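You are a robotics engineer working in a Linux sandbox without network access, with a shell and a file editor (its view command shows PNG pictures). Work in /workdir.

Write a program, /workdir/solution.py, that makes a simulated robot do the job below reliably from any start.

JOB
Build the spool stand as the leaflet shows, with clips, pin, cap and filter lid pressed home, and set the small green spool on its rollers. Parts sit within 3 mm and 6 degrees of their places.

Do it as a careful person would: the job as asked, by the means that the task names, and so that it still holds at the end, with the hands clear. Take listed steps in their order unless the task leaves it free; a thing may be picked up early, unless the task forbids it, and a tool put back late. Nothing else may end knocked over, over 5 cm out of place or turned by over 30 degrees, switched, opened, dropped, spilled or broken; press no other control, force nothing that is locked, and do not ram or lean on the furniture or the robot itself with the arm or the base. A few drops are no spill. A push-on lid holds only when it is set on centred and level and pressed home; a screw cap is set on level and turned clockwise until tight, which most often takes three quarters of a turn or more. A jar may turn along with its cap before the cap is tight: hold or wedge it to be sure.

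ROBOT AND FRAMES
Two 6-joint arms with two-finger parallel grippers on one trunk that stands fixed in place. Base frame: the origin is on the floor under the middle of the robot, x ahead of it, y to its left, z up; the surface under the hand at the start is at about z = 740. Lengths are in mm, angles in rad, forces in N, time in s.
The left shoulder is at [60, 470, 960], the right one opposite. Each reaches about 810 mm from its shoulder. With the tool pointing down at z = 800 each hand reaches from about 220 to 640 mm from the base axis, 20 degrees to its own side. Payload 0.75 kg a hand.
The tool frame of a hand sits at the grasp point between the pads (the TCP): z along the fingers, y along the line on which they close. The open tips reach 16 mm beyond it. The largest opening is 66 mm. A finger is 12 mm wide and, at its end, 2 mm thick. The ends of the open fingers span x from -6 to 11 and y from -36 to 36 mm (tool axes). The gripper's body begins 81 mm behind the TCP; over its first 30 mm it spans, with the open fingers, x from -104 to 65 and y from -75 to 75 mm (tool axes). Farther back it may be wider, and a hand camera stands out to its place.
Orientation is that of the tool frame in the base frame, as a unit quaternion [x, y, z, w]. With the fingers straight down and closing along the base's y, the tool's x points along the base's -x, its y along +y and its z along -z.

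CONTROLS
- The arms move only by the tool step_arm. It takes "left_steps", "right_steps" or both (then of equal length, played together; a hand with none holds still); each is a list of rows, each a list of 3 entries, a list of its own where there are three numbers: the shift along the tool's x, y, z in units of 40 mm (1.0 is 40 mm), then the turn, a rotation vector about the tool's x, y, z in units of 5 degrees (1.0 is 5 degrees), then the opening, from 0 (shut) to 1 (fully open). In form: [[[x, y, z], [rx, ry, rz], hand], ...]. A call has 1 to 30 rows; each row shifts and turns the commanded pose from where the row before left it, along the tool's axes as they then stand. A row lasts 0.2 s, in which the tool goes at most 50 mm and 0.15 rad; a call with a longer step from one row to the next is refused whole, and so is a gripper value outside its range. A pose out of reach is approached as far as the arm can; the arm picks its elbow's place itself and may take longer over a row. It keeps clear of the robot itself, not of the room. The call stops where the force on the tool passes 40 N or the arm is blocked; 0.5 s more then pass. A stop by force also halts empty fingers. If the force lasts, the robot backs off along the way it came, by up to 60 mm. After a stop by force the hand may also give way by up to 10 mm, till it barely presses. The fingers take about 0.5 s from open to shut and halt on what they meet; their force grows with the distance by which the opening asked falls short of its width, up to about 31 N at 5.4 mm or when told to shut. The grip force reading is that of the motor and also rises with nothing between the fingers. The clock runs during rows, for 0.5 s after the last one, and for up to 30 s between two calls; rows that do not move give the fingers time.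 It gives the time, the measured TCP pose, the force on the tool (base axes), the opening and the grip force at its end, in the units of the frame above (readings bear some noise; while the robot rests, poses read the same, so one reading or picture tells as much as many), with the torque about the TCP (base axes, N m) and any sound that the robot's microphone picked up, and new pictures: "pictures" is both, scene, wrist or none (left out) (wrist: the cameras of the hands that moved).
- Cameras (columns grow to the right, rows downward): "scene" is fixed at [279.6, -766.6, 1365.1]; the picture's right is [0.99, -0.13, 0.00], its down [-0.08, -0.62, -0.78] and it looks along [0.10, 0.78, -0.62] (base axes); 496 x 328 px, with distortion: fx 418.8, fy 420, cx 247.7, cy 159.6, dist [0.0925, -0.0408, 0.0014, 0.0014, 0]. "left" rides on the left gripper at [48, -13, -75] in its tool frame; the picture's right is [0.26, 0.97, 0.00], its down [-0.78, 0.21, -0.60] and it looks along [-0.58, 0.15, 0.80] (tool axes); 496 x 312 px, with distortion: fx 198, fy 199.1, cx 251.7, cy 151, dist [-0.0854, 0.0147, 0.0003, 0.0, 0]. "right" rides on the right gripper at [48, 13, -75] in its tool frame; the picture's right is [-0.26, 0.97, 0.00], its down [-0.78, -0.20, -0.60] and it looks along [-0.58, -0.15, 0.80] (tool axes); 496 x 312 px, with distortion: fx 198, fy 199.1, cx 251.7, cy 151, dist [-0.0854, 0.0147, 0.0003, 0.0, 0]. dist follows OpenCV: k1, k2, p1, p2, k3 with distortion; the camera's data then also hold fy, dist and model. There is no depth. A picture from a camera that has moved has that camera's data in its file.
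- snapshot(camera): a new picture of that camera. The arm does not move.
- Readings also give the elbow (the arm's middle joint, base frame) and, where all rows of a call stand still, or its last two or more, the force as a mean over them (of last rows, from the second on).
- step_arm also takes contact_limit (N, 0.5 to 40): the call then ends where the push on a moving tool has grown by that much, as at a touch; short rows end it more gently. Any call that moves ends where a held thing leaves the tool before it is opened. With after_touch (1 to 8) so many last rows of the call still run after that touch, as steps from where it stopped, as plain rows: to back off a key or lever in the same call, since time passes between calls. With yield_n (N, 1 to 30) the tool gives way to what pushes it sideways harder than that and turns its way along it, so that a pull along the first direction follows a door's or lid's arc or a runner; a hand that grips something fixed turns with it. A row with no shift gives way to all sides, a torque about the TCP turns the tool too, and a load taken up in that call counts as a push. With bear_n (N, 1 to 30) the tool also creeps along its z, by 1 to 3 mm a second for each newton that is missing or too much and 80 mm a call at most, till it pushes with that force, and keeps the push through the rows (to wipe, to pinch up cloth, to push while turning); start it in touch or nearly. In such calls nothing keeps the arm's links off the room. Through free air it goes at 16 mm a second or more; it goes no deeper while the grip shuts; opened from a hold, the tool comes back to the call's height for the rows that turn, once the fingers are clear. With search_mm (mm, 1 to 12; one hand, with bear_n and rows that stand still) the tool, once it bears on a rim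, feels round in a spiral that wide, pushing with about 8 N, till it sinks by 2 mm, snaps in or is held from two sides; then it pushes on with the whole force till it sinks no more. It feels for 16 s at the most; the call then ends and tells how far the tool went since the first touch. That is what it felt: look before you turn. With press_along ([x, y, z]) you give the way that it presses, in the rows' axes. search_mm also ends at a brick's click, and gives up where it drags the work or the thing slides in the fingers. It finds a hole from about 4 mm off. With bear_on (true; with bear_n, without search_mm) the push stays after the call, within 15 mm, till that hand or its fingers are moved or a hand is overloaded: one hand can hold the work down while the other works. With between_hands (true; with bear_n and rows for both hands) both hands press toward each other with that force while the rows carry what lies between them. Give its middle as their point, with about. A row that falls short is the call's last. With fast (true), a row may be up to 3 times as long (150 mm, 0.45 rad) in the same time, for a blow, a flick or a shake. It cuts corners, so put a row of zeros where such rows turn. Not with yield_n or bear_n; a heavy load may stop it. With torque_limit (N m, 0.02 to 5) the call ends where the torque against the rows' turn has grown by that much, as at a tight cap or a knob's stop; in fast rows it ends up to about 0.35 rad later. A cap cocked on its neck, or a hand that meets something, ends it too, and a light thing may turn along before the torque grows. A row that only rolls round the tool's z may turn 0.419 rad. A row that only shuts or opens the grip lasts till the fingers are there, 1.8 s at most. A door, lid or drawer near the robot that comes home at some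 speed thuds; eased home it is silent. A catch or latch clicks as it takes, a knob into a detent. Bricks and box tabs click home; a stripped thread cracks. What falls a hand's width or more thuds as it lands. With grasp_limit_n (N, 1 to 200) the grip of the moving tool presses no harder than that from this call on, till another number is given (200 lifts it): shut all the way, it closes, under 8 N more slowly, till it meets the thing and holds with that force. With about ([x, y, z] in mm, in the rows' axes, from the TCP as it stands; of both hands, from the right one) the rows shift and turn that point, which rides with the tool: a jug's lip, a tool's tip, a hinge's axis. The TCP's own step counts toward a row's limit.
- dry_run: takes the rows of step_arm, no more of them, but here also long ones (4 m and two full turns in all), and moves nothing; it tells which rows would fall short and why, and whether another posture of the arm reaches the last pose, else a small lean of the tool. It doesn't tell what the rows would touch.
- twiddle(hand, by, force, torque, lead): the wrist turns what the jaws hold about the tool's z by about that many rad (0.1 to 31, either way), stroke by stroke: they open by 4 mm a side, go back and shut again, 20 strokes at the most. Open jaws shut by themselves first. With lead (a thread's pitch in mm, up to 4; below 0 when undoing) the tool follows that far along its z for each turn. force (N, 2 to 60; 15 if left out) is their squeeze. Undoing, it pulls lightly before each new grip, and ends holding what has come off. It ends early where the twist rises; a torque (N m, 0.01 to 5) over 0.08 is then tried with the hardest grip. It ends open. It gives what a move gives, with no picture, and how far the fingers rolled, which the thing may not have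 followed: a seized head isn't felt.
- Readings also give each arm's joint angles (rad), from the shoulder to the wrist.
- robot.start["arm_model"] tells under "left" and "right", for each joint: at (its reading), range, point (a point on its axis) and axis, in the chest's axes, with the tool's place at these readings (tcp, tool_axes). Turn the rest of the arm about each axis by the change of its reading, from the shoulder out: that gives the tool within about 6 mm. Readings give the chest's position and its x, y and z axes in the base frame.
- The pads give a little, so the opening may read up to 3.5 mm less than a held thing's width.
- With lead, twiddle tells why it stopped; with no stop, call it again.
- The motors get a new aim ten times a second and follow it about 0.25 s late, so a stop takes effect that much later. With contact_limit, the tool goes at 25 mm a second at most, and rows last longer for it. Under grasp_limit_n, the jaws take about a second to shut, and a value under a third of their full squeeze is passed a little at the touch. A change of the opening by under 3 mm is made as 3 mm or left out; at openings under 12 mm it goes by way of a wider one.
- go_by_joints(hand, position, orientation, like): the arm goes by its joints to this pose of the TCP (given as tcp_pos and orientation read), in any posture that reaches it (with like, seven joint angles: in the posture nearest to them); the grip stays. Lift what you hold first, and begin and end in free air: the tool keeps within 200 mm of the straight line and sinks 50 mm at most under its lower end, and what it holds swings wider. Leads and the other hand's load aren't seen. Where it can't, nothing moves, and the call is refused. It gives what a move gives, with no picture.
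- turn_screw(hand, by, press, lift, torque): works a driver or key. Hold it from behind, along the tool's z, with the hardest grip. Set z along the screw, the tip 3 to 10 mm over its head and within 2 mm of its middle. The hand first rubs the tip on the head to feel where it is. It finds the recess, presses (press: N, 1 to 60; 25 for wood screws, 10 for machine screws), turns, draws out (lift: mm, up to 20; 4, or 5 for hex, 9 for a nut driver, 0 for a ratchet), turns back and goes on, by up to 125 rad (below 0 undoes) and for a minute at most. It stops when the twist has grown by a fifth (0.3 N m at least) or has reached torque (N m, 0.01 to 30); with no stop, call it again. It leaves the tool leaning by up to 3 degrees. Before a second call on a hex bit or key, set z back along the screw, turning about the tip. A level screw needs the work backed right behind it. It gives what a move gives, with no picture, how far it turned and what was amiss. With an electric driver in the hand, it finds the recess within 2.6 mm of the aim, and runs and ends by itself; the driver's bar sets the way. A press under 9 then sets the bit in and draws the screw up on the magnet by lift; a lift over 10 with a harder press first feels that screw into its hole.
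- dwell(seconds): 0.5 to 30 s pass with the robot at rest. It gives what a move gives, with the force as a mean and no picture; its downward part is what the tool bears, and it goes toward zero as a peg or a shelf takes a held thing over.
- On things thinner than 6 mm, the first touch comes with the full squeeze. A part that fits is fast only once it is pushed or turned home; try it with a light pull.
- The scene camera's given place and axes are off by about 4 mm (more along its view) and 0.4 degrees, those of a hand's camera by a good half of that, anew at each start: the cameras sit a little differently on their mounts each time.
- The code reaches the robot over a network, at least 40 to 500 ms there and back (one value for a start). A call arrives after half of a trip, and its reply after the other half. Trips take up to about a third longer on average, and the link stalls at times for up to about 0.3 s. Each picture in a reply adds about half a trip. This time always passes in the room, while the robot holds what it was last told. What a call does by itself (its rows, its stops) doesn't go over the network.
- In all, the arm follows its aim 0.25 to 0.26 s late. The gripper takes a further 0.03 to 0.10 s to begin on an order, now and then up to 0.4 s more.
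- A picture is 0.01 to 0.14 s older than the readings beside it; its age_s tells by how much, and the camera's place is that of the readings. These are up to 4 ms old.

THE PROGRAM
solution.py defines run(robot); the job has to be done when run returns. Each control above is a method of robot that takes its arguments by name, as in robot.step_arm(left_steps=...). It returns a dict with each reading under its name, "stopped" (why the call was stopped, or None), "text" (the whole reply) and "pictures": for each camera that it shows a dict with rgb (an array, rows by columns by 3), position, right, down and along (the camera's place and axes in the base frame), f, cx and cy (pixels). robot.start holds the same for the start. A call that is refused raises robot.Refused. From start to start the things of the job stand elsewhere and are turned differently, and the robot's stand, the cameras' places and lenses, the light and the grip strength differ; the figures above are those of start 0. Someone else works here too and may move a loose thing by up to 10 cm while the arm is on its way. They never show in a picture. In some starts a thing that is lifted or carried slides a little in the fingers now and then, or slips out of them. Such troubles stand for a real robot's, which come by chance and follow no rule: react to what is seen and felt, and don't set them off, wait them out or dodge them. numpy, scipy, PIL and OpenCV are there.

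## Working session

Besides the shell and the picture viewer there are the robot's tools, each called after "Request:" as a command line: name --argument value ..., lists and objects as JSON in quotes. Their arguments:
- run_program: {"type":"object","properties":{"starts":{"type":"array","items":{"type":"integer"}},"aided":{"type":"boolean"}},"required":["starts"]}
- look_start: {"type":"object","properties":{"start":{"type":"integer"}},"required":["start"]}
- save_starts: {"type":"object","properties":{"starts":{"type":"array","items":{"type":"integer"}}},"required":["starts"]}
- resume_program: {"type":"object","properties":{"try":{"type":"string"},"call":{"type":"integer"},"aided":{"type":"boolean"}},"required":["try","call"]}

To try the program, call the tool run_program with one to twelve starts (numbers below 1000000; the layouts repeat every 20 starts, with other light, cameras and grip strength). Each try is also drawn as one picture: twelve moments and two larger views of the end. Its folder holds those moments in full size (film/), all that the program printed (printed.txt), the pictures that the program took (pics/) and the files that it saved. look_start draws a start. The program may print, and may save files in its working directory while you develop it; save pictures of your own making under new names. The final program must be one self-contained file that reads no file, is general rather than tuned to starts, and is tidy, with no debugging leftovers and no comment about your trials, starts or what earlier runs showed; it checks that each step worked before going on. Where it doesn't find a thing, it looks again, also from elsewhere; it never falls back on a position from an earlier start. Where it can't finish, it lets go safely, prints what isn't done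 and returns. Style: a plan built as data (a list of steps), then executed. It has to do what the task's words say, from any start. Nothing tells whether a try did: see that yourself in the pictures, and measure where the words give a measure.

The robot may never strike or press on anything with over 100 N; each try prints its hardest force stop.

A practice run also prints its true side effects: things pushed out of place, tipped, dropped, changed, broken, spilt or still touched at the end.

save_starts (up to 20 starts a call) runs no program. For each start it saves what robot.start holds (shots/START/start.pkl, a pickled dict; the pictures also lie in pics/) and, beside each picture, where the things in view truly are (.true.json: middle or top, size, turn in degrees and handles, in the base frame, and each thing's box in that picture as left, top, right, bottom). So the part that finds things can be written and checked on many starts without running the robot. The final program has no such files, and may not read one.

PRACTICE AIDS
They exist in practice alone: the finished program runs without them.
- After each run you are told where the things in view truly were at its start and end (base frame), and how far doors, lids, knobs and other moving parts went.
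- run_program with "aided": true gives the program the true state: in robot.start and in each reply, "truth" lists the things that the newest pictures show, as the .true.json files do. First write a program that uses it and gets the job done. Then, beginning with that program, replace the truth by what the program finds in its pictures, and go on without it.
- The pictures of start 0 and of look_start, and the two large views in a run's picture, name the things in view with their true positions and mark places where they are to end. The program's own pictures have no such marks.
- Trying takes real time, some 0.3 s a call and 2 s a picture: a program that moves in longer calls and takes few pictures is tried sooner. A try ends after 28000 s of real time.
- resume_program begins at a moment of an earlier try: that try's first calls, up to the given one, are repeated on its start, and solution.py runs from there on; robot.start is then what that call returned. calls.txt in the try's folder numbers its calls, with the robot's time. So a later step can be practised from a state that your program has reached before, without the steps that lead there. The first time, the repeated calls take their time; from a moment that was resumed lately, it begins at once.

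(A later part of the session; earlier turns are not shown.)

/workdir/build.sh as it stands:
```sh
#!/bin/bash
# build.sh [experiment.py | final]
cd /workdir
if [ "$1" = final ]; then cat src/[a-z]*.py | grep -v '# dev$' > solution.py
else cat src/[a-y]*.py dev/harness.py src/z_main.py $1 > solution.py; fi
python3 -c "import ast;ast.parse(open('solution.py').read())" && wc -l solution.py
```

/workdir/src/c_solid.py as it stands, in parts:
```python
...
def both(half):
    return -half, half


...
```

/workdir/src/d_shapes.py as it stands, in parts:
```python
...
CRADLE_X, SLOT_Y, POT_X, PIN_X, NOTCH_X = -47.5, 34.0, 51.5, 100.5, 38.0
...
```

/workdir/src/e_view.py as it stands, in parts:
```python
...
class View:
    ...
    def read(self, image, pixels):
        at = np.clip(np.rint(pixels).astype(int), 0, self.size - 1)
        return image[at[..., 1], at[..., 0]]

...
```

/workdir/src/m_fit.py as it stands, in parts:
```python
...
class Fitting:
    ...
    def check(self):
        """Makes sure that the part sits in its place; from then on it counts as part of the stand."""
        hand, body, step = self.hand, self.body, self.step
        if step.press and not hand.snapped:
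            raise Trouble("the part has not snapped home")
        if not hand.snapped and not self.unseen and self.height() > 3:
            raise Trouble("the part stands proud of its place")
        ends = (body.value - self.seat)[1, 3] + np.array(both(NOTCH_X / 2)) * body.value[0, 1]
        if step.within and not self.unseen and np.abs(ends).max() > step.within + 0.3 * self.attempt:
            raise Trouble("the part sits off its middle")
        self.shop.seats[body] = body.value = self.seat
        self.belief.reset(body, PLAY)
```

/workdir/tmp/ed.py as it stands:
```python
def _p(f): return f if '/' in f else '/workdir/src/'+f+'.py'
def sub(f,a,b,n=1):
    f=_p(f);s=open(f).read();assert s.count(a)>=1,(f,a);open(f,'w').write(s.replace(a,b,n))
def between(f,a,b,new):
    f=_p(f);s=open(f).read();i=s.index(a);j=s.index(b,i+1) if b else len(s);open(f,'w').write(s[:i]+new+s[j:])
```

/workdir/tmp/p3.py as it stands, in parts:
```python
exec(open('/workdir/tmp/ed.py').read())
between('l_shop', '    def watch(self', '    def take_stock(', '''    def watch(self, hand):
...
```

```bash
cd /workdir && cat src/a_head.py src/h_hand.py src/i_sight.py
```

```text
"""Builds the spool stand with two arms, guided by the hand cameras.

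Lengths are in mm, angles in rad unless a name says degrees; poses are 4x4 matrices.
"""
from collections import Counter
from contextlib import suppress
from dataclasses import dataclass
from functools import partial

import cv2
import numpy as np
from scipy import ndimage, sparse
from scipy.sparse.csgraph import dijkstra
from scipy.spatial import ConvexHull, KDTree
from scipy.spatial.transform import Rotation

# ---------------------------------------------------------------- poses

DEG = np.pi / 180
X, Y, Z = np.eye(3)


def pose(position=(0, 0, 0), turn=(0, 0, 0)):
    """A pose from a position and a rotation vector or matrix."""
    turn = np.asarray(turn, float)
    T = np.eye(4)
    T[:3, :3] = turn if turn.ndim == 2 else cv2.Rodrigues(turn)[0]
    T[:3, 3] = position
    return T


def shift(x=0.0, y=0.0, z=0.0):
    return pose((x, y, z))


def spin(axis, angle):
    return pose(turn=np.asarray(axis, float) * angle)


def inverse(T):
    return pose(-T[:3, :3].T @ T[:3, 3], T[:3, :3].T)


def carry(T, points):
    return np.asarray(points, float) @ T[:3, :3].T + T[:3, 3]


def rotvec(T):
    return Rotation.from_matrix(T[:3, :3]).as_rotvec()


def gap(A, B):
    """Shift and turn, in the outer axes, that take pose A to pose B."""
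    return np.r_[B[:3, 3] - A[:3, 3], rotvec(B[:3, :3] @ A[:3, :3].T)]


def nudge(T, step):
    """Pose T shifted and turned about its own origin, in the outer axes."""
    return pose(T[:3, 3] + step[:3], pose(turn=step[3:])[:3, :3] @ T[:3, :3])


def heading(T):
    return np.arctan2(T[1, 0], T[0, 0])


def flat(x, y, z, yaw=0.0):
    return pose((x, y, z), Z * yaw)


def wrap(angle, period=2 * np.pi):
    return (angle + period / 2) % period - period / 2


def skew(v):
    return np.cross(np.eye(3), v)


def unit(v):
    return v / np.maximum(np.linalg.norm(v, axis=-1, keepdims=True), 1e-12)


# ---------------------------------------------------------------- hands

FULL_OPENING = 66.0
OFFSET_SIGMA = np.array([0.8, 0.8, 0.8, 2.5, 2.5, 3.0]) * DEG
SLACK_SIGMA = np.array([0.6, 0.8, 0.8, 2.5, 2.5, 2.5]) * 1e-3
DRAG = np.array([[0, -16, -4, 0, -2, -2], [4, 12.5, 6.5, 0, 0, 3]]).T * 1e-3
STIFFNESS = np.array([70, 280, 280, 33, 110, 15]) * 1e3
DRAG_NOISE = np.array([1.0, 2.0, 3.0, 3.0, 4.0, 3.0]) * 1e-3


class Hand:
    """One arm: its readings, its estimated true pose, and moves that allow for the joints' friction."""
    carrier = None

    def __init__(self, robot, side, belief):
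        self.robot, self.side, self.belief = robot, side, belief
        self.offsets, self.slack = Angles(np.zeros(6)), Angles(np.zeros(6))
        belief.reset(self.offsets, OFFSET_SIGMA)
        belief.reset(self.slack, SLACK_SIGMA)
        self.joints, self.mount, self.cast_colour = None, None, None
        self.fingers = [Body((name, side), np.eye(4), self) for name in ("tip", "blade") for side in (1, -1)]
        self.snapped = self.lost = False
        self.take(robot.start)
        self.command, self.grip, self.adrift = self.reading, FULL_OPENING, True
        self.drag, self.drag_cov = DRAG.copy(), np.tile(np.diag([4e-3, 1e-3]) ** 2, (6, 1, 1))
        self.mount = inverse(self.reading) @ self.view.reported
        self.cast_colour = self.view.cast_colour
        self.camera = Body(None, self.mount, self)
        belief.reset(self.camera, spread(3.0, 0.35))

    @property
    def pose(self):
        return tool_pose(self.side, self.joints + self.offsets.value + self.slack.value)

    @property
    def position(self):
        return self.pose[:3, 3]

    @property
    def bearing_down(self):
        return self.force[2] > 7

    def twists(self):
        twists = joint_twists(self.side, self.joints + self.offsets.value)
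        return [(self.offsets, twists), (self.slack, twists)]

    def take(self, reply):
        """Takes in the readings and the picture of a reply."""
        self.reply, self.view = reply, None
        self.snapped |= "snap" in reply.get("text", "").partition("heard:")[2].partition("\n")[0]
        self.lost |= "left the tool" in reply.get("text", "")
        self.opening, self.squeeze = reply[self.side + "_opening"], reply[self.side + "_finger_force"]
        self.force = np.array(reply.get(self.side + "_mean force", reply[self.side + "_contact_force"]))
        for finger in self.fingers:
            finger.value = shift(y=finger.kind[1] * self.opening / 2)
        turn = Rotation.from_quat(reply[self.side + "_orientation"]).as_matrix()
        if self.side in (reply.get("pictures") or {}):
            self.view = View(reply["pictures"][self.side], self.cast_colour)
            if self.mount is not None:
                turn = (self.view.reported @ inverse(self.mount))[:3, :3]
        self.reading = pose(reply[self.side + "_tcp_pos"], turn)
        before, self.joints = self.joints, joints_for(self.side, self.reading)
        if before is not None:
            kept = np.exp(-np.linalg.norm(self.joints - before) / 0.25)
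            self.slack.value = self.slack.value * kept
            self.belief.fade(self.slack, kept)
            self.belief.doubt(self.slack, SLACK_SIGMA * np.sqrt(1 - kept ** 2))
        return reply

    def aim(self, goal):
        """The joint readings at which the tool truly has this pose."""
        return joints_for(self.side, goal) - self.offsets.value - self.slack.value

    def send(self, commands, look=False, **options):
        """Plays commanded poses as rows, one pose each."""
        for first in range(0, len(commands), 30):
            rows, played = [], [self.command] + commands[first:first + 30]
            for last, command in zip(played, played[1:]):
                step = inverse(last) @ command
                rows.append([list(step[:3, 3] / 40), list(rotvec(step) / DEG / 5), self.grip / FULL_OPENING])
            pictures = {"pictures": "wrist"} if look and first + 30 >= len(commands) else {}
            reply = self.take(self.robot.step_arm(**{self.side + "_steps": rows}, **pictures, **options))
            self.command = played[-1]
            if reply["stopped"] or "out of reach" in reply["text"]:
                self.command = min((nudge(a, gap(a, b) * t) for a, b in zip(played, played[1:])
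                                    for t in np.linspace(0, 1, 21)),
                                   key=lambda T: np.linalg.norm(T[:3, 3] - self.reading[:3, 3]))
                if "measured one" in reply["text"]:
                    self.command = self.resting_command()
                self.drag_cov[:, 0, 0] += 5e-3 ** 2
                self.adrift = True
                return False
        return True

    def resting_command(self):
        """The command under which the arm, on its way down, would come to rest where it is."""
        return tool_pose(self.side, self.joints + self.drag @ (1, 0) + self.drag[:, 1] * (0, 0.7, 0.7, 0, 0, 0))

    def path(self, start, goal, speed):
        """Poses that take the wrist straight to a goal, rolling the way round that it allows."""
        a, b = joints_for(self.side, start), joints_for(self.side, goal)
        roll = (b[0] - a[0]) - (b[5] - a[5]) - (b[3] * np.cos(b[4]) - a[3] * np.cos(a[4]))
        roll += wrap(heading(goal) - heading(start) - roll)
        start, goal = start @ shift(z=-HAND_LENGTH), goal @ shift(z=-HAND_LENGTH)
        step = gap(start, pose(goal[:3, 3], (spin(Z, -roll) @ goal)[:3, :3]))
        count = int(max(np.linalg.norm(step[:3]), 300 * np.hypot(roll, np.linalg.norm(step[3:]))) / (0.2 * speed)) + 1
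        return [nudge(nudge(start, step * t), np.r_[0, 0, 0, 0, 0, roll * t]) @ shift(z=HAND_LENGTH)
                for t in np.arange(1, count + 1) / count]

    def go(self, *goals, speed=150.0, look=False, free=True, push=0.0, **options):
        """Moves through true tool poses, leading each joint by as much as its friction holds it back."""
        start, joints, commands, way = self.pose, self.joints, [], np.zeros(6)
        give = np.r_[-Z, np.cross(self.position, -Z)] @ joint_twists(self.side, joints) * push / STIFFNESS
        for goal in goals:
            for T in self.path(start, goal, speed):
                aim = self.aim(T)
                way, joints = np.clip(0.5 * way + (aim - joints) / 1e-3, -1, 1), aim
                way[0] /= 1 + min(4, ((aim[0] - self.joints[0]) / 0.03) ** 2)
                commands += self.bridge(commands[-1] if commands else self.command,
                                        tool_pose(self.side, aim + give + self.drag[:, 0] + way * self.drag[:, 1]))
            start = goal
        before = self.joints
        arrived = self.send(commands + commands[-1:], look, **options)
        if arrived and free and not push and not self.bearing_down:
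            self.learn_drag(way, np.abs(self.joints - before).max())
        return arrived

    @staticmethod
    def bridge(last, command):
        """The command, in as many rows as its distance from the last one asks for."""
        step = gap(last, command)
        count = int(max(np.linalg.norm(step[:3]) / 48, np.linalg.norm(step[3:]) / 0.145)) + 1
        return [nudge(last, step * (k + 1) / count) for k in range(count)]

    def learn_drag(self, way, travel):
        """Updates each joint's sag and friction from how far it came to rest behind its command."""
        behind = joints_for(self.side, self.command) - self.joints
        for drag, cov, lag, sign, noise in zip(self.drag, self.drag_cov, behind, way, DRAG_NOISE):
            cov += np.diag([(0.015 * travel) ** 2 + (0.6 * noise) ** 2, (0.001 * travel) ** 2])
            slope = np.array([1.0, sign])
            gain = cov @ slope / (slope @ cov @ slope + noise ** 2)
            drag += gain * (lag - slope @ drag)
            cov -= np.outer(gain, slope @ cov)

    def settle(self, goal, within, tries=4, look=False):
        """Goes to a pose and corrects until the readings put the tool near enough to it."""
        for _ in range(tries):
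            self.go(goal, speed=80.0)
            if (np.abs(gap(self.pose, goal)[:3]) < within).all() or self.bearing_down:
                break
        if look:
            self.snapshot()

    def feel_round(self, width):
        """Bears lightly straight down and spirals till what the hand holds sinks in."""
        self.send([self.command] * 2, bear_n=3, search_mm=width, press_along=list(-self.pose[2, :3]))
        self.command, self.adrift = self.resting_command(), True

    def resync(self):
        """In free air: makes the robot's commanded pose a known one again."""
        if not self.adrift:
            return
        with suppress(self.robot.Refused):
            self.take(self.robot.go_by_joints(hand=self.side, position=list(self.command[:3, 3]),
                                              orientation=list(Rotation.from_matrix(self.command[:3, :3]).as_quat())))
            self.adrift = False

    def snapshot(self):
        self.send([self.command], look=True)

    def set_grip(self, opening, look=False):
        """Moves the fingers, with no lead left on the joints, so that the arm does not creep meanwhile."""
        self.grip = float(np.clip(opening, 0, FULL_OPENING))
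        if not opening:
            self.snapped = self.lost = False
        for _ in range(2):
            still = tool_pose(self.side, self.joints + self.drag[:, 0])
            if self.send(self.bridge(self.command, still) + [still] * 2, look):
                break


# ---------------------------------------------------------------- seeing

RESTING = spread((25, 25, 0.3), (0.2, 0.2, 10))
SHOVED = spread((25, 25, 0), (0, 0, 10))
PINCH = np.array([5.4, 0.0, 7.0])
SLIPS = [(0.8, 0.3, 0), *[(1, 0.5, way * swing) for swing in (10, 20, 32, 45) for way in (1, -1)], (4, 0.5, 0), (10, 6, 0)]
LEANS = [np.array([np.cos(a), np.sin(a), 0]) * lean * DEG for lean in (10, 20) for a in np.arange(10) * 36 * DEG]
LEAST_AGREEMENT = {"base": 0.8, "holder": 0.6, "pin": 0.6}
LEAST_MERIT = {"holder": 0.3}
FARTHEST_MOVE = 160.0
WORK_ZONE = np.array([[230, -620], [680, 680]])


class Sight:
    """Finds things in the hands' pictures, and refines their poses together with the arms' calibration."""

    def __init__(self, belief, hands):
        self.belief, self.vacated = belief, []
        self.fingers = [finger for hand in hands for finger in hand.fingers]
        self.worth = 0  # dev

    @property
    def bodies(self):
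        return [member for member in self.belief.members if isinstance(member, Body) and member.kind]

    def of_kind(self, kind):
        return [body for body in self.bodies if body.kind == kind]

    def placed(self, hand, first):
        """All shapes in the camera's frame, that of the given body first."""
        to_camera = inverse(hand.camera.pose)
        others = [body for body in self.bodies + self.fingers if body is not first]
        return [(body.shape, to_camera @ body.pose) for body in [first] + others]

    @staticmethod
    def mask_fingers(hand, parts=(FINGER_ROOT,)):
        hand.view.hidden[:] = 0
        for tip in hand.fingers[:2]:
            for points in parts:
                corners = carry(inverse(hand.camera.value) @ tip.value, points * (1, tip.kind[1], 1))
                hand.view.hide(corners[ConvexHull(points).simplices], 2)

    def mask_whole_fingers(self, hand):
        self.mask_fingers(hand, (FINGER_ROOT, np.vstack([FINGER_TIP, FINGER_WAIST])))

    def solve(self, hand, sightings, rounds, scale):
        """Gauss-Newton steps on what the picture shows; returns the information about all estimates."""
        for _ in range(rounds):
            matrix, pull = self.prior.copy(), -self.prior @ self.moved
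            for body, edges in sightings:
                miss, slopes = edges.misses(hand.view, inverse(hand.camera.pose) @ body.pose)
                weight = edges.strength / (1 + (miss / scale) ** 2) / max(0.6, scale) ** 2
                slopes = np.c_[slopes, edges.outward]
                H, g = slopes.T @ (slopes * weight[:, None]), slopes.T @ (weight * miss)
                bloom = H[:6, 6] / (H[6, 6] + 0.35 ** -2)
                A = self.belief.slopes(hand.camera, body)
                matrix += A.T @ (H[:6, :6] - np.outer(bloom, H[6, :6])) @ A
                pull += A.T @ (g[:6] - bloom * g[6])
            step = np.linalg.solve(matrix, pull)
            self.belief.correct(step)
            self.moved += step
        return matrix

    def fit(self, hand, patches, reach):
        """Pulls bodies onto their patches and then onto their edges; returns how well the worst one agrees."""
        self.prior, self.moved = np.linalg.inv(self.belief.cov), np.zeros(len(self.belief.cov))
        sightings = [(body, Edges(np.tile(patch.point, (2, 1)), np.eye(2), np.zeros(2), strength=np.full(2, 8.0),
                                  found=np.tile(patch.pixel, (2, 1)))) for body, patch in patches.items() if patch]
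        matrix = self.solve(hand, sightings, 3, 6.0)
        for reach in [*np.geomspace(reach, 2, 1 + round(1.5 * np.log2(reach / 2))), 2]:
            sightings = []
            for body in patches:
                placed = self.placed(hand, body)
                sightings.append((body, visible_edges(hand.view, placed, 0)))
                if len(sightings[-1][1].points) < 8:
                    return 0.0
                sightings[-1][1].search(hand.view, placed[0][1], reach)
            matrix = self.solve(hand, sightings, 3, 0.22 * reach)
        cov = np.linalg.inv(matrix)
        self.belief.cov, self.sightings = (cov + cov.T) / 2, sightings
        self.surprise = self.moved @ self.prior @ self.moved
        if self.surprise > 45:
            return 0.0
        return min(edges.agreement(hand.view, inverse(hand.camera.pose) @ body.pose) for body, edges in sightings)

    def blur(self, hand, body):
        """How uncertain the place of a body in the picture is, in pixels."""
        middle = carry(inverse(hand.camera.pose) @ body.pose, body.shape.middle)
        slopes = np.c_[np.eye(3), -skew(middle)] @ self.belief.slopes(hand.camera, body)
        across = (np.eye(3) - np.outer(unit(middle), unit(middle))) @ slopes
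        return np.sqrt(np.trace(across @ self.belief.cov @ across.T)) * hand.view.focal[0] / max(middle[2], 30)

    def calibrate_camera(self, hand):
        """Places the camera on the hand by the tips of the empty fingers; tells whether they showed clearly."""
        self.mask_fingers(hand)
        saved = self.belief.save()
        patches = {tip: match_patch(hand.view, self.placed(hand, tip), 0, 16) for tip in hand.fingers[:2]}
        if all(patches.values()) and self.fit(hand, patches, 5) > 0.75:
            return True
        self.belief.restore(saved)
        return False

    def track(self, hand, body, drift=None, recalibrate=False):
        """Refines a body by the newest picture; tells whether it was seen.

        Where that explains the picture better, the body may have drifted, or the arm's calibration be wrong.
        """
        doubts = [{}] + [{body: drift}] * (drift is not None)
        doubts += [{hand.offsets: OFFSET_SIGMA, **{b: SHOVED / 3 for b in self.bodies if b.carrier is None}}] * recalibrate
        return self.best_fit(hand, body, [(body.value, doubt) for doubt in doubts])

    def track_load(self, hand, body):
        """Tracks a held part, which may have slid or swung between the pads."""
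        guesses = [(body.value, {})]
        for slide, aside, swing in SLIPS:
            T = shift(*PINCH) @ spin(Y, swing * DEG) @ shift(*-PINCH) @ body.value
            swung = np.r_[np.cross(Y, T[:3, 3] - PINCH), Y] * 5 * DEG
            sunk = np.r_[hand.pose[2, :3] * (slide, 0, slide), 0, 0, 0]
            guesses.append((T, {body: np.vstack([np.diag(spread((aside, 0.1, aside), 0.3)), swung, sunk])}))
        return self.best_fit(hand, body, guesses)

    def track_seated(self, hand, body, seat, height, play):
        """Tracks a part that has been left at about this height over its seat, where it may also stand higher or lean."""
        def standing(height, lean=0 * Z):
            return nudge(seat, np.r_[height * Z, lean]), {body: play}

        upright = [standing(height), standing(height + 5), (body.value, {body: spread(3, 5)})]
        return self.best_fit(hand, body, upright) or self.best_fit(hand, body, [standing(10, lean) for lean in LEANS])

    def best_fit(self, hand, body, guesses):
        """Fits a body from each guess (pose and doubts) in turn; a later one has to agree clearly better."""
        self.worth = 0  # dev
        if hand.view is None:
            return False
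        self.mask_fingers(hand)
        saved = best = self.belief.save()
        needed, expected = LEAST_AGREEMENT.get(body.kind, 0.5), self.edge_count(hand, body)
        for body.value, doubts in guesses:
            for member, sigma in doubts.items():
                self.belief.doubt(member, sigma)
            agreement = self.follow(hand, body) * min(1.0, 1.2 * self.edge_count(hand, body) / expected)
            if agreement > needed:
                best, needed = self.belief.save(), agreement + 0.08
                self.worth = agreement  # dev
                if hand.offsets in doubts: log('recalibrated %.2f' % agreement)  # dev
            self.belief.restore(saved)
            if needed > 0.95:
                break
        self.belief.restore(best)
        body.sightings += best is not saved
        return best is not saved

    def edge_count(self, hand, body):
        return 1 + len(visible_edges(hand.view, self.placed(hand, body), 0).points)

    def follow(self, hand, body):
        """Fits a body from where it is believed to be; the base's edges count even where shade hides its colour."""
        blur = self.blur(hand, body)
        patch = match_patch(hand.view, self.placed(hand, body), 0, min(3 * blur + 4, 60))
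        if patch.overlap > 0.3 and patch.area > 25:
            return self.fit(hand, {body: patch if blur > 2.5 else None}, np.clip(2 * blur + 2, 3, patch.reach))
        return self.fit(hand, {body: None}, min(2 * blur + 3, 10)) if body.kind == "base" and patch else 0.0

    def missing(self, hand, body):
        """Whether the picture plainly shows that a body is not where it is believed to be."""
        if hand.view is None:
            return False
        self.mask_whole_fingers(hand)
        patch = match_patch(hand.view, self.placed(hand, body), 0, min(3 * self.blur(hand, body) + 4, 30))
        return patch.area > 60 and patch.share > 0.6 and patch.overlap < 0.25

    def crowded(self, body):
        """Whether a body stands where another one is, or a supposed holder where the tray has held another part."""
        taken = [(other.position, 28 if body.kind == "holder" else 14) for other in self.bodies
                 if other is not body and other.carrier is not body] + self.vacated * (body.kind == "holder")
        return any(np.linalg.norm((place - body.position)[:2]) < radius for place, radius in taken)

    def blobs(self, hand, kind):
        """Middle, area and some rays of each blob in the picture that has this kind's colour; steel shows by shade."""
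        self.mask_whole_fingers(hand)
        colour = SHAPES[kind].colour.replace("steel", "black")
        mask = np.uint8((hand.view.labels == COLOUR[colour]) & (hand.view.hidden == 0))
        _, blobs, stats, middles = cv2.connectedComponentsWithStats(
            cv2.morphologyEx(mask, cv2.MORPH_OPEN, np.ones((2 if colour == "black" else 3,) * 2)))
        for blob in 1 + np.argsort(-stats[1:, 4])[:30]:
            area = stats[blob, 4]
            yield middles[blob], area, hand.view.rays(np.argwhere(blobs == blob)[::1 + area // 100, ::-1])

    def discover(self, hand, kinds):
        """Takes in the things of these kinds, all of one colour, that show in the picture and are not known yet."""
        for pixel, area, rays in self.blobs(hand, kinds[0]):
            to_camera = inverse(hand.camera.pose)
            if np.mean(cast([(body.shape, to_camera @ body.pose) for body in self.bodies], rays)[2] >= 0) < 0.3:
                self.locate(hand, [Body(kind, np.eye(4)) for kind in kinds], pixel, area)

    def relocate(self, hand, body):
        """Seeks a body all over the picture; tells whether it was found."""
        return any(self.locate(hand, [body], pixel, area) for pixel, area, _ in self.blobs(hand, body.kind))

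    def locate(self, hand, bodies, pixel, area):
        """Places whichever of the bodies best explains a blob; tells whether any of them does."""
        saved = best = self.belief.save()
        most, before = LEAST_MERIT.get(bodies[0].kind, 0.5), bodies[0].position
        for body in bodies:
            for body.value, patch in self.guesses(hand, body, pixel, area):
                self.belief.reset(body, RESTING)
                agreement = self.fit(hand, {body: patch}, patch.reach)
                patch = match_patch(hand.view, self.placed(hand, body), 0, 1)
                if (agreement > LEAST_AGREEMENT.get(body.kind, 0.5) and agreement * patch.overlap > most
                        and patch.share > 0.5 and not self.crowded(body)
                        and not (body.sightings and np.linalg.norm(body.position - before) > FARTHEST_MOVE)):
                    most, best = agreement * patch.overlap, self.belief.save()
                    found = body.kind, body.position, '%.2f %.2f' % (agreement, patch.overlap)  # dev
                self.belief.restore(saved)
        self.belief.restore(best)
        if best is not saved: log('found', *found)  # dev
        return best is not saved

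    def guesses(self, hand, body, pixel, area):
        """The likeliest poses in which a body, standing as it should, could make a blob of colour."""
        kind, shape, view, camera = body.kind, body.shape, hand.view, hand.camera.pose
        height = REST_HEIGHT.get(kind, TRAY_Z)
        ray = camera[:3, :3] @ view.rays(pixel)
        distance = (height + shape.solids[0].at[2, 3] - camera[2, 3]) / min(ray[2], -1e-3)
        x, y, _ = camera[:3, 3] + ray * distance
        radius = shape.radius * view.focal[0] / distance
        in_zone = (WORK_ZONE[0] < (x, y)).all() and ((x, y) < WORK_ZONE[1]).all()
        if not (in_zone and 0.03 < area / radius ** 2 < 8 and distance < (600 if kind == "base" else 380)):
            return []
        if kind == "holder":
            ring = pixel + 1.1 * radius * np.array([[np.cos(a), np.sin(a)] for a in np.arange(40) * 9 * DEG])
            disc = view.read(view.labels, pixel + np.linspace(0, 1.1, 12)[:, None, None] * (ring - pixel))
            if (np.mean(view.shows(ring) & (view.read(view.labels, ring) == COLOUR["grey"])) < 0.7
                    or np.mean(disc > COLOUR["wood"]) > 0.02):
                return []
        guesses = []
        for yaw in range(0, SYMMETRY.get(kind, 1), 30 if kind == "clip" else 15):
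            body.value = flat(x, y, height, yaw * DEG)
            guesses.append((body.value, match_patch(view, self.placed(hand, body), 0, 4 + 0.5 * radius)))
        guesses.sort(key=lambda guess: -guess[1].overlap)
        return [guess for guess in guesses[:4 if kind == "base" else 2] if guess[1].overlap > 0.3]
```

```bash
cd /workdir && cat src/d_shapes.py src/j_ground.py && cat tmp/sum.py tmp/final.py
```

```text
# ---------------------------------------------------------------- the parts

TABLE_Z, TRAY_Z, DECK_Z = 740.0, 744.0, 760.0
CRADLE_X, SLOT_Y, POT_X, PIN_X, NOTCH_X = -47.5, 34.0, 51.5, 100.5, 38.0
FINGER_TIP = np.array([[10.4, -0.1, 15.3], [0.4, -0.1, 15.3], [10.4, 1.7, 15.3], [0.4, 1.7, 15.3]])
FINGER_WAIST = np.array([[23.5, 5.7, -44], [-21.1, 5.9, -44], [21.8, 28.6, -44], [-10, 20, -44]])
FINGER_ROOT = np.array([[x, y, z] for x, z in ((24, -43), (29, -47), (28.5, -52), (17.5, -72), (-3, -72), (-21, -55), (-20, -43))
                        for y in (8 + x / 7.5, 27.2)])


def rounded_plate(x, y, z, corner, **more):
    posts = [post(2 * corner, z, u * (x - corner), v * (y - corner), **more) for u in (1, -1) for v in (1, -1)]
    return [box(both(x), both(y - corner), z, **more), box(both(x - corner), both(y), z, **more)] + posts


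def make_shapes():
    """Wheels have their origin on their axis, the base on its top face, the others in the middle of their foot."""
    hole = dict(cut=True, edges="top")
    neck = (FINGER_TIP + FINGER_WAIST) / 2
    fingers = {(name, side): Shape("black", [Hull(np.vstack(ends) * (1, side, 1))])
               for name, ends in (("tip", (FINGER_TIP, neck)), ("blade", (neck, FINGER_WAIST))) for side in (1, -1)}
    return {
        **fingers,
        "base": Shape("white", rounded_plate(122.5, 50, (-20, 0), 10.5, edges="top") + [
            box((CRADLE_X - 50, CRADLE_X + 50), (y - 4.2, y + 4.2), (-14, 0), **hole) for y in both(SLOT_Y)] + [
            post(31, (-14, 0), POT_X, **hole), post(8.6, (-14, 0), PIN_X, **hole)]),
        "cheek": Shape("orange", [box(both(49.5), both(3.8), (0, 52))] + [
            box((x - 4.4, x + 4.4), both(3.8), (30.7, 52), cut=True) for x in both(NOTCH_X)]),
        "roller": Shape("purple", [shaft(22, both(25.5)), shaft(28, (25.5, 28.5)), shaft(28, (-28.5, -25.5)),
                                   shaft(8, both(40), colour="steel", edges="none")]),
        "clip": Shape("blue", [box(both(8.8), both(7), (10, 24)), box(both(4.2), both(3.6), (0, 10), edges="none")]),
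        "pot": Shape("teal", [post(30, (0, 34)), post(24, (3, 34), **hole)]),
        "wad": Shape("yellow", [post(22, (0, 30))]),
        "lid": Shape("teal", [post(36, (0, 16))]),
        "pin": Shape("steel", [post(8, (0.5, 39.2)), post(7.4, (39.2, 40), colour="black", edges="top")]),
        "holder": Shape("steel", [box(both(7), both(7), (0, 12), colour="grey"), post(8, (0, 39.2)),
                                  box(both(4.9), both(4.9), (11, 12.05), colour="black", edges="top")]),
        "pulley": Shape("red", [post(32, (0, 3.6)), post(26, (3.6, 10.4)), post(32, (10.4, 14)),
                                post(9, (0, 14), **hole)]),
        "cap": Shape("yellow", [post(16, (0, 15))]),
        "spool": Shape("green", [shaft(140, (19.5, 22.5), colour="black"), shaft(140, (-22.5, -19.5), colour="black"),
                                 shaft(128, both(19.5), edges="none")]),
    }


SHAPES = make_shapes()
REST_HEIGHT = {"base": DECK_Z, "roller": TRAY_Z + 14, "spool": TRAY_Z + 70}
SYMMETRY = {"base": 360, "cheek": 180, "roller": 180, "clip": 180, "spool": 180, "holder": 90}


# ---------------------------------------------------------------- room on the table

CELL, MAP_CORNER, MAP_SIZE = 4.0, np.array([140.0, -340.0]), (150, 190)
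BASE_RIM = np.array([[x, y] for x in np.linspace(-114, 114, 13) for y in both(50)]
                    + [[x, y] for x in both(122.5) for y in np.linspace(-42, 42, 5)])


def spots(places, points):
    """Where points of the base come to lie for each of its places (x, y, yaw)."""
    turned = np.exp(1j * places[..., 2:]) * (points[:, 0] + 1j * points[:, 1])
    return places[..., None, :2] + np.stack([turned.real, turned.imag], -1)


class Ground:
    """A map of the bare table, over which the base can slide."""

    def __init__(self):
        self.shots, self.room = [], None

    def add(self, hand, base):
        self.shots.append((hand, hand.joints, hand.view, hand.view.hidden.copy(), base and base.pose))

    def draw(self):
        """Works out, for each cell, how far it is to anything that is not bare table."""
        cells = np.c_[np.indices(MAP_SIZE).reshape(2, -1).T * CELL + MAP_CORNER, np.full(np.prod(MAP_SIZE), TABLE_Z)]
        bare = np.zeros(len(cells), bool)
        for hand, joints, view, hidden, base in self.shots:
            seen = carry(inverse(tool_pose(hand.side, joints + hand.offsets.value) @ hand.camera.value), cells)
            pixels = view.project(seen)
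            near = (seen[:, 2] > 20) & (np.linalg.norm(seen, axis=1) < 480)
            bare |= near & view.shows(pixels) & (view.read(view.labels * (1 - hidden), pixels) == COLOUR["wood"])
            if base is not None:
                bare |= (np.abs(carry(inverse(base), cells)[:, :2]) < (126, 54)).all(1)
        self.room = CELL * (ndimage.distance_transform_edt(ndimage.binary_closing(bare.reshape(MAP_SIZE), iterations=2))
                            - 0.5)

    def room_at(self, points):
        return ndimage.map_coordinates(self.room, np.moveaxis((points - MAP_CORNER) / CELL, -1, 0), order=1)

    def route(self, start, drawback):
        """Places (x, y, yaw) along which the base slides to where the drawback is least."""
        strides, counts = np.array([8, 8, 5 * DEG]), np.array([26, 26, 56])
        places = start + strides * (np.moveaxis(np.indices(2 * counts + 1), 0, -1) - counts)
        middle = self.room_at(places[..., :2]) > 40
        room = np.full(middle.shape, -1.0)
        room[middle] = self.room_at(spots(places[middle], BASE_RIM)).min(-1)
        away = np.abs((places - start) / strides).max(-1)
        open_ = room > np.where(away < 4, min(room[tuple(counts)] - 1, 4), 4)
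        toll = 1 + np.clip(16 - room, 0, None) ** 2 / 20 + np.clip(places[..., 0] - 380, 0, None) / 60
        index = np.arange(room.size).reshape(room.shape)
        ends = np.hstack([np.stack([np.delete(index, k, axis).ravel() for k in (0, -1)]) for axis in range(3)])
        ends = ends[:, open_.ravel()[ends].all(0)]
        cost, before = dijkstra(sparse.csr_matrix((toll.ravel()[ends].mean(0), ends), (room.size,) * 2), False,
                                index[tuple(counts)], return_predecessors=True)
        places, reached = places.reshape(-1, 3), np.flatnonzero(np.isfinite(cost))
        tight = np.clip(12 - room.ravel()[reached], 0, None)
        nodes = [reached[(drawback(places[reached]) + 0.6 * tight + 0.02 * cost[reached]).argmin()]]
        while before[nodes[-1]] >= 0:
            nodes.append(before[nodes[-1]])
        return ndimage.uniform_filter1d(np.pad(places[nodes[::-1]], ((1, 1), (0, 0)), "edge"), 3, 0, mode="nearest")


import sys,glob,re
for d in sorted(glob.glob(f'/workdir/runs/{sys.argv[1]}*/')):
    L=[l.rstrip() for l in open(d+'printed.txt') if l.strip()]
    print('##',d.split('/')[-2]);cur='';out=[]
    for l in L:
        w=l.split()
        if len(w)<2 or w[1]=='found':continue
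        if w[1]=='==': out.append(f"{w[0]}:{w[2]}({w[-5][0]}{w[-3]},{w[-1]})");continue
        if w[1] in('try','tamp','press','search'):
            if out: out[-1]+={'try':'t','tamp':'T','search':'s','press':'p'}[w[1]]
            if 'stopped' in l and w[1]!='search': out.append('\n   !'+l[:200]+'\n  ')
        elif w[1] in ('hover','around','shut'):
            if 'False' in l and out: out[-1]+=w[1][0].upper()
        elif w[1]=='seat':
            if ' 0.00 ' in l.split('[')[0] and out: out[-1]+='?'+''.join('01'[x!='0.00'] for x in l.split('[')[0].split()[2:])
        elif w[1]=='load':
            v=[float(x) for x in re.findall(r'-?[\d.]+',l.split('[')[1])]
            out[-1]+='!' if w[2]=='0.00' else '.'
            if max(abs(v[0]),abs(v[2]))>3.5 or abs(v[4])>6: out[-1]+='<%.0f,%.0f,%.0f>'%(v[0],v[2],v[4])
        elif w[1]=='left':
            if 'False' in l: out[-1]+='L'
        elif w[1]=='back': out[-1]+='B%s/%s'%(w[3][:-2],w[5])
        elif 'test of put' in l or 'base unseen' in l or 'is built' in l: pass
        elif w[1] in('aim','slid','route','watch') or w[1:3]==['base','down']: pass
        elif w[1].startswith('base['): out.append('%d things\n  '%l.count('['))
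        else: out.append('\n   !'+l[:150]+'\n  ')
    print('  ',re.sub(r'\n\s*\n','\n',' '.join(out)))
import pickle,sys,glob,re,numpy as np
# last true place of each part in the base's frame
np.set_printoptions(suppress=True,precision=0,linewidth=200)
for d in sorted(sum([glob.glob(f'/workdir/runs/{a}*/') for a in sys.argv[1:]],[])):
    R=pickle.load(open(d+'replies.pkl','rb'));base=sp=None
    for c,name,k,r in R[1:]:
        for t in r.get('truth') or []:
            if t['name']=='spool stand base': base=t
            if 'green' in t['name']: sp=t
    a=np.radians(base['yaw']);p=np.array(sp['centre'])-base['centre']
    print(d[14:-1],'spool x %.1f y %.1f z %.0f yaw %.0f'%(p[0]*np.cos(a)+p[1]*np.sin(a)+47.5,-p[0]*np.sin(a)+p[1]*np.cos(a),sp['centre'][2],(sp['yaw']-base['yaw']+90)%180-90),sp['tilt'])
```

```bash
cd /workdir && python3 - <<'E'
exec(open('tmp/ed.py').read())
sub('m_fit',"np.array(both(NOTCH_X / 2)) * body.value[0, 1]","np.array(both(0.75 * NOTCH_X)) * body.value[0, 1]")
E
./build.sh; cat dev/harness.py; ls runs | tail -5; ls runs/037*101* | head -20
```

```text
2197 solution.py


# ================================================================ DEV HARNESS
import io, pickle, time, traceback, os
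np.set_printoptions(suppress=True, precision=1, linewidth=170)


TAPS = []
REPLIES = []


class Tap:
    def __init__(self, robot, calls=0):
        self._robot, self.calls, self.pics, self.last = robot, calls, 0, robot.start
        TAPS[:] = [self]

    def __getattr__(self, name):
        f = getattr(self._robot, name)
        if name not in ("step_arm", "dwell", "go_by_joints", "snapshot", "dry_run", "twiddle"):
            return f

        def call(*a, **k):
            self.calls += 1
            r = f(*a, **k)
            self.last = r
            REPLIES.append((self.calls, name, k, r))
            self.pics += len(r.get("pictures") or {})
            return r
        return call


class Pk(pickle.Pickler):
    def persistent_id(self, o):
        if isinstance(o, Tap) or type(o).__name__ == 'NoRobot':
            return ("robot", "")
        if isinstance(o, type) and globals().get(o.__name__) is o and o.__module__ == __name__:
            return ("cls", o.__name__)
        return None


class NoRobot:
    calls = 0


def dump(obj, name):
    with open(name, "wb") as f:
        Pk(f, 4).dump(obj)


def load(name, robot=None):
    class Un(pickle.Unpickler):
        def persistent_load(self, p):
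            return (robot or NoRobot()) if p[0] == "robot" else globals()[p[1]]
    with open(name, "rb") as f:
        return Un(f).load()


def _view_state(v):
    d = dict(v.__dict__)
    d["light"] = np.float16(d["light"])
    return d


def _view_restore(v, d):
    v.__dict__.update(d)
    v.light = np.float32(v.light)


View.__getstate__, View.__setstate__ = _view_state, _view_restore
Hand.__getstate__ = lambda h: {**h.__dict__, "reply": {k: v for k, v in h.reply.items() if k != "pictures"}}


def draw(hand, sightings, scale=2, hidden=True):
    v = hand.view
    im = (np.clip(v.light, 0, 1) ** (1 / 2.4) * 255).astype(np.uint8)[..., ::-1].copy()
    im = cv2.resize(im, None, fx=scale, fy=scale, interpolation=cv2.INTER_CUBIC)
    for b, e in sightings:
        T = inverse(hand.camera.pose) @ b.pose
        px = v.project(carry(T, e.points))
        good = (np.abs(e.misses(v, T)[0]) < 1) & (e.strength > 0.1) if e.strength is not None else np.ones(len(px), bool)
        for p, g in zip(px, good):
            cv2.circle(im, tuple(int(a) for a in np.rint(((p + 0.5) * scale - 0.5) * 8)), 6, (0, 255, 0) if g else (0, 0, 255), -1, cv2.LINE_AA, 3)
    return im[::-1, ::-1].copy()


def overlay(sight, hand, scale=2, bodies=None):
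    out = []
    sight.mask_fingers(hand)
    for b in (sight.bodies if bodies is None else bodies):
        placed = sight.placed(hand, b)
        if carry(placed[0][1], b.shape.middle)[2] > 10:
            e = visible_edges(hand.view, placed, 0)
            if len(e.points) > 1:
                e.search(hand.view, placed[0][1], 2)
                out.append((b, e))
    return draw(hand, out, scale)


def shot(shop, hand, tag, state=False):
    if hand.view is None:
        return
    name = "v%04d_%s" % (hand.robot.calls, tag)
    cv2.imwrite(name + ".jpg", overlay(shop.sight, hand), [cv2.IMWRITE_JPEG_QUALITY, 88])
    if state:
        shots, shop.ground.shots = shop.ground.shots, []
        dump(shop, name + ".pkl")
        shop.ground.shots = shots


def fmt(g):
    return "[%.1f %.1f %.1f | %.1f %.1f %.1f]" % (*g[:3], *(np.asarray(g[3:]) / DEG))


def raw(hand, tag):
    cv2.imwrite("r%04d_%s.png" % (hand.robot.calls, tag), hand.reply["pictures"][hand.side]["rgb"][::-1, ::-1, 2::-1])


def resume(robot, path):
    robot = Tap(robot, int(''.join(c for c in os.path.basename(path) if c.isdigit())[:4]))
    return robot, load('/workdir/runs/' + path, robot)


def notes(hand):
    return ' / '.join(l for l in hand.reply['text'].split('\n') if not l.startswith(('left_', 'right_', 'chest', 'time_s')) and 'joints allow' not in l and 'picture' not in l and 'stops so far' not in l)


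LOG = []
_send = Hand.send


def _logged_send(self, commands, look=False, **options):
    ok = _send(self, commands, look, **options)
    r = self.reply
    LOG.append(dict(call=self.robot.calls, side=self.side, command=self.command, reading=self.reading, force=self.force, pose=self.pose,
                    torque=np.array(r[self.side + "_torque"]), notes=notes(self), options=options, t=r["time_s"], ok=ok, last=commands[-1]))
    return ok


Hand.send = _logged_send


def save_log():
    pickle.dump(LOG, open('log.pkl', 'wb'))
    pickle.dump([TAPS[0]._robot.start] + REPLIES, open('replies.pkl', 'wb'))


def log(*a):
    print('%3d' % (TAPS[0].calls if TAPS else 0), *a)


def finish(shop):
    save_log()
    for side in ('right', 'left'):
        pass
    print('.' + '\n' * 2500)
037_start96
tmp_start
tmp_start25
tmp_start29
tmp_start31
calls.txt
ck031.pkl
ck064.pkl
ck106.pkl
ck137.pkl
ck172.pkl
ck266.pkl
ck301.pkl
ck356.pkl
ck387.pkl
ck413.pkl
ck447.pkl
ck460.pkl
ck499.pkl
ck530.pkl
ck567.pkl
film
film.png
log.pkl
pics
```

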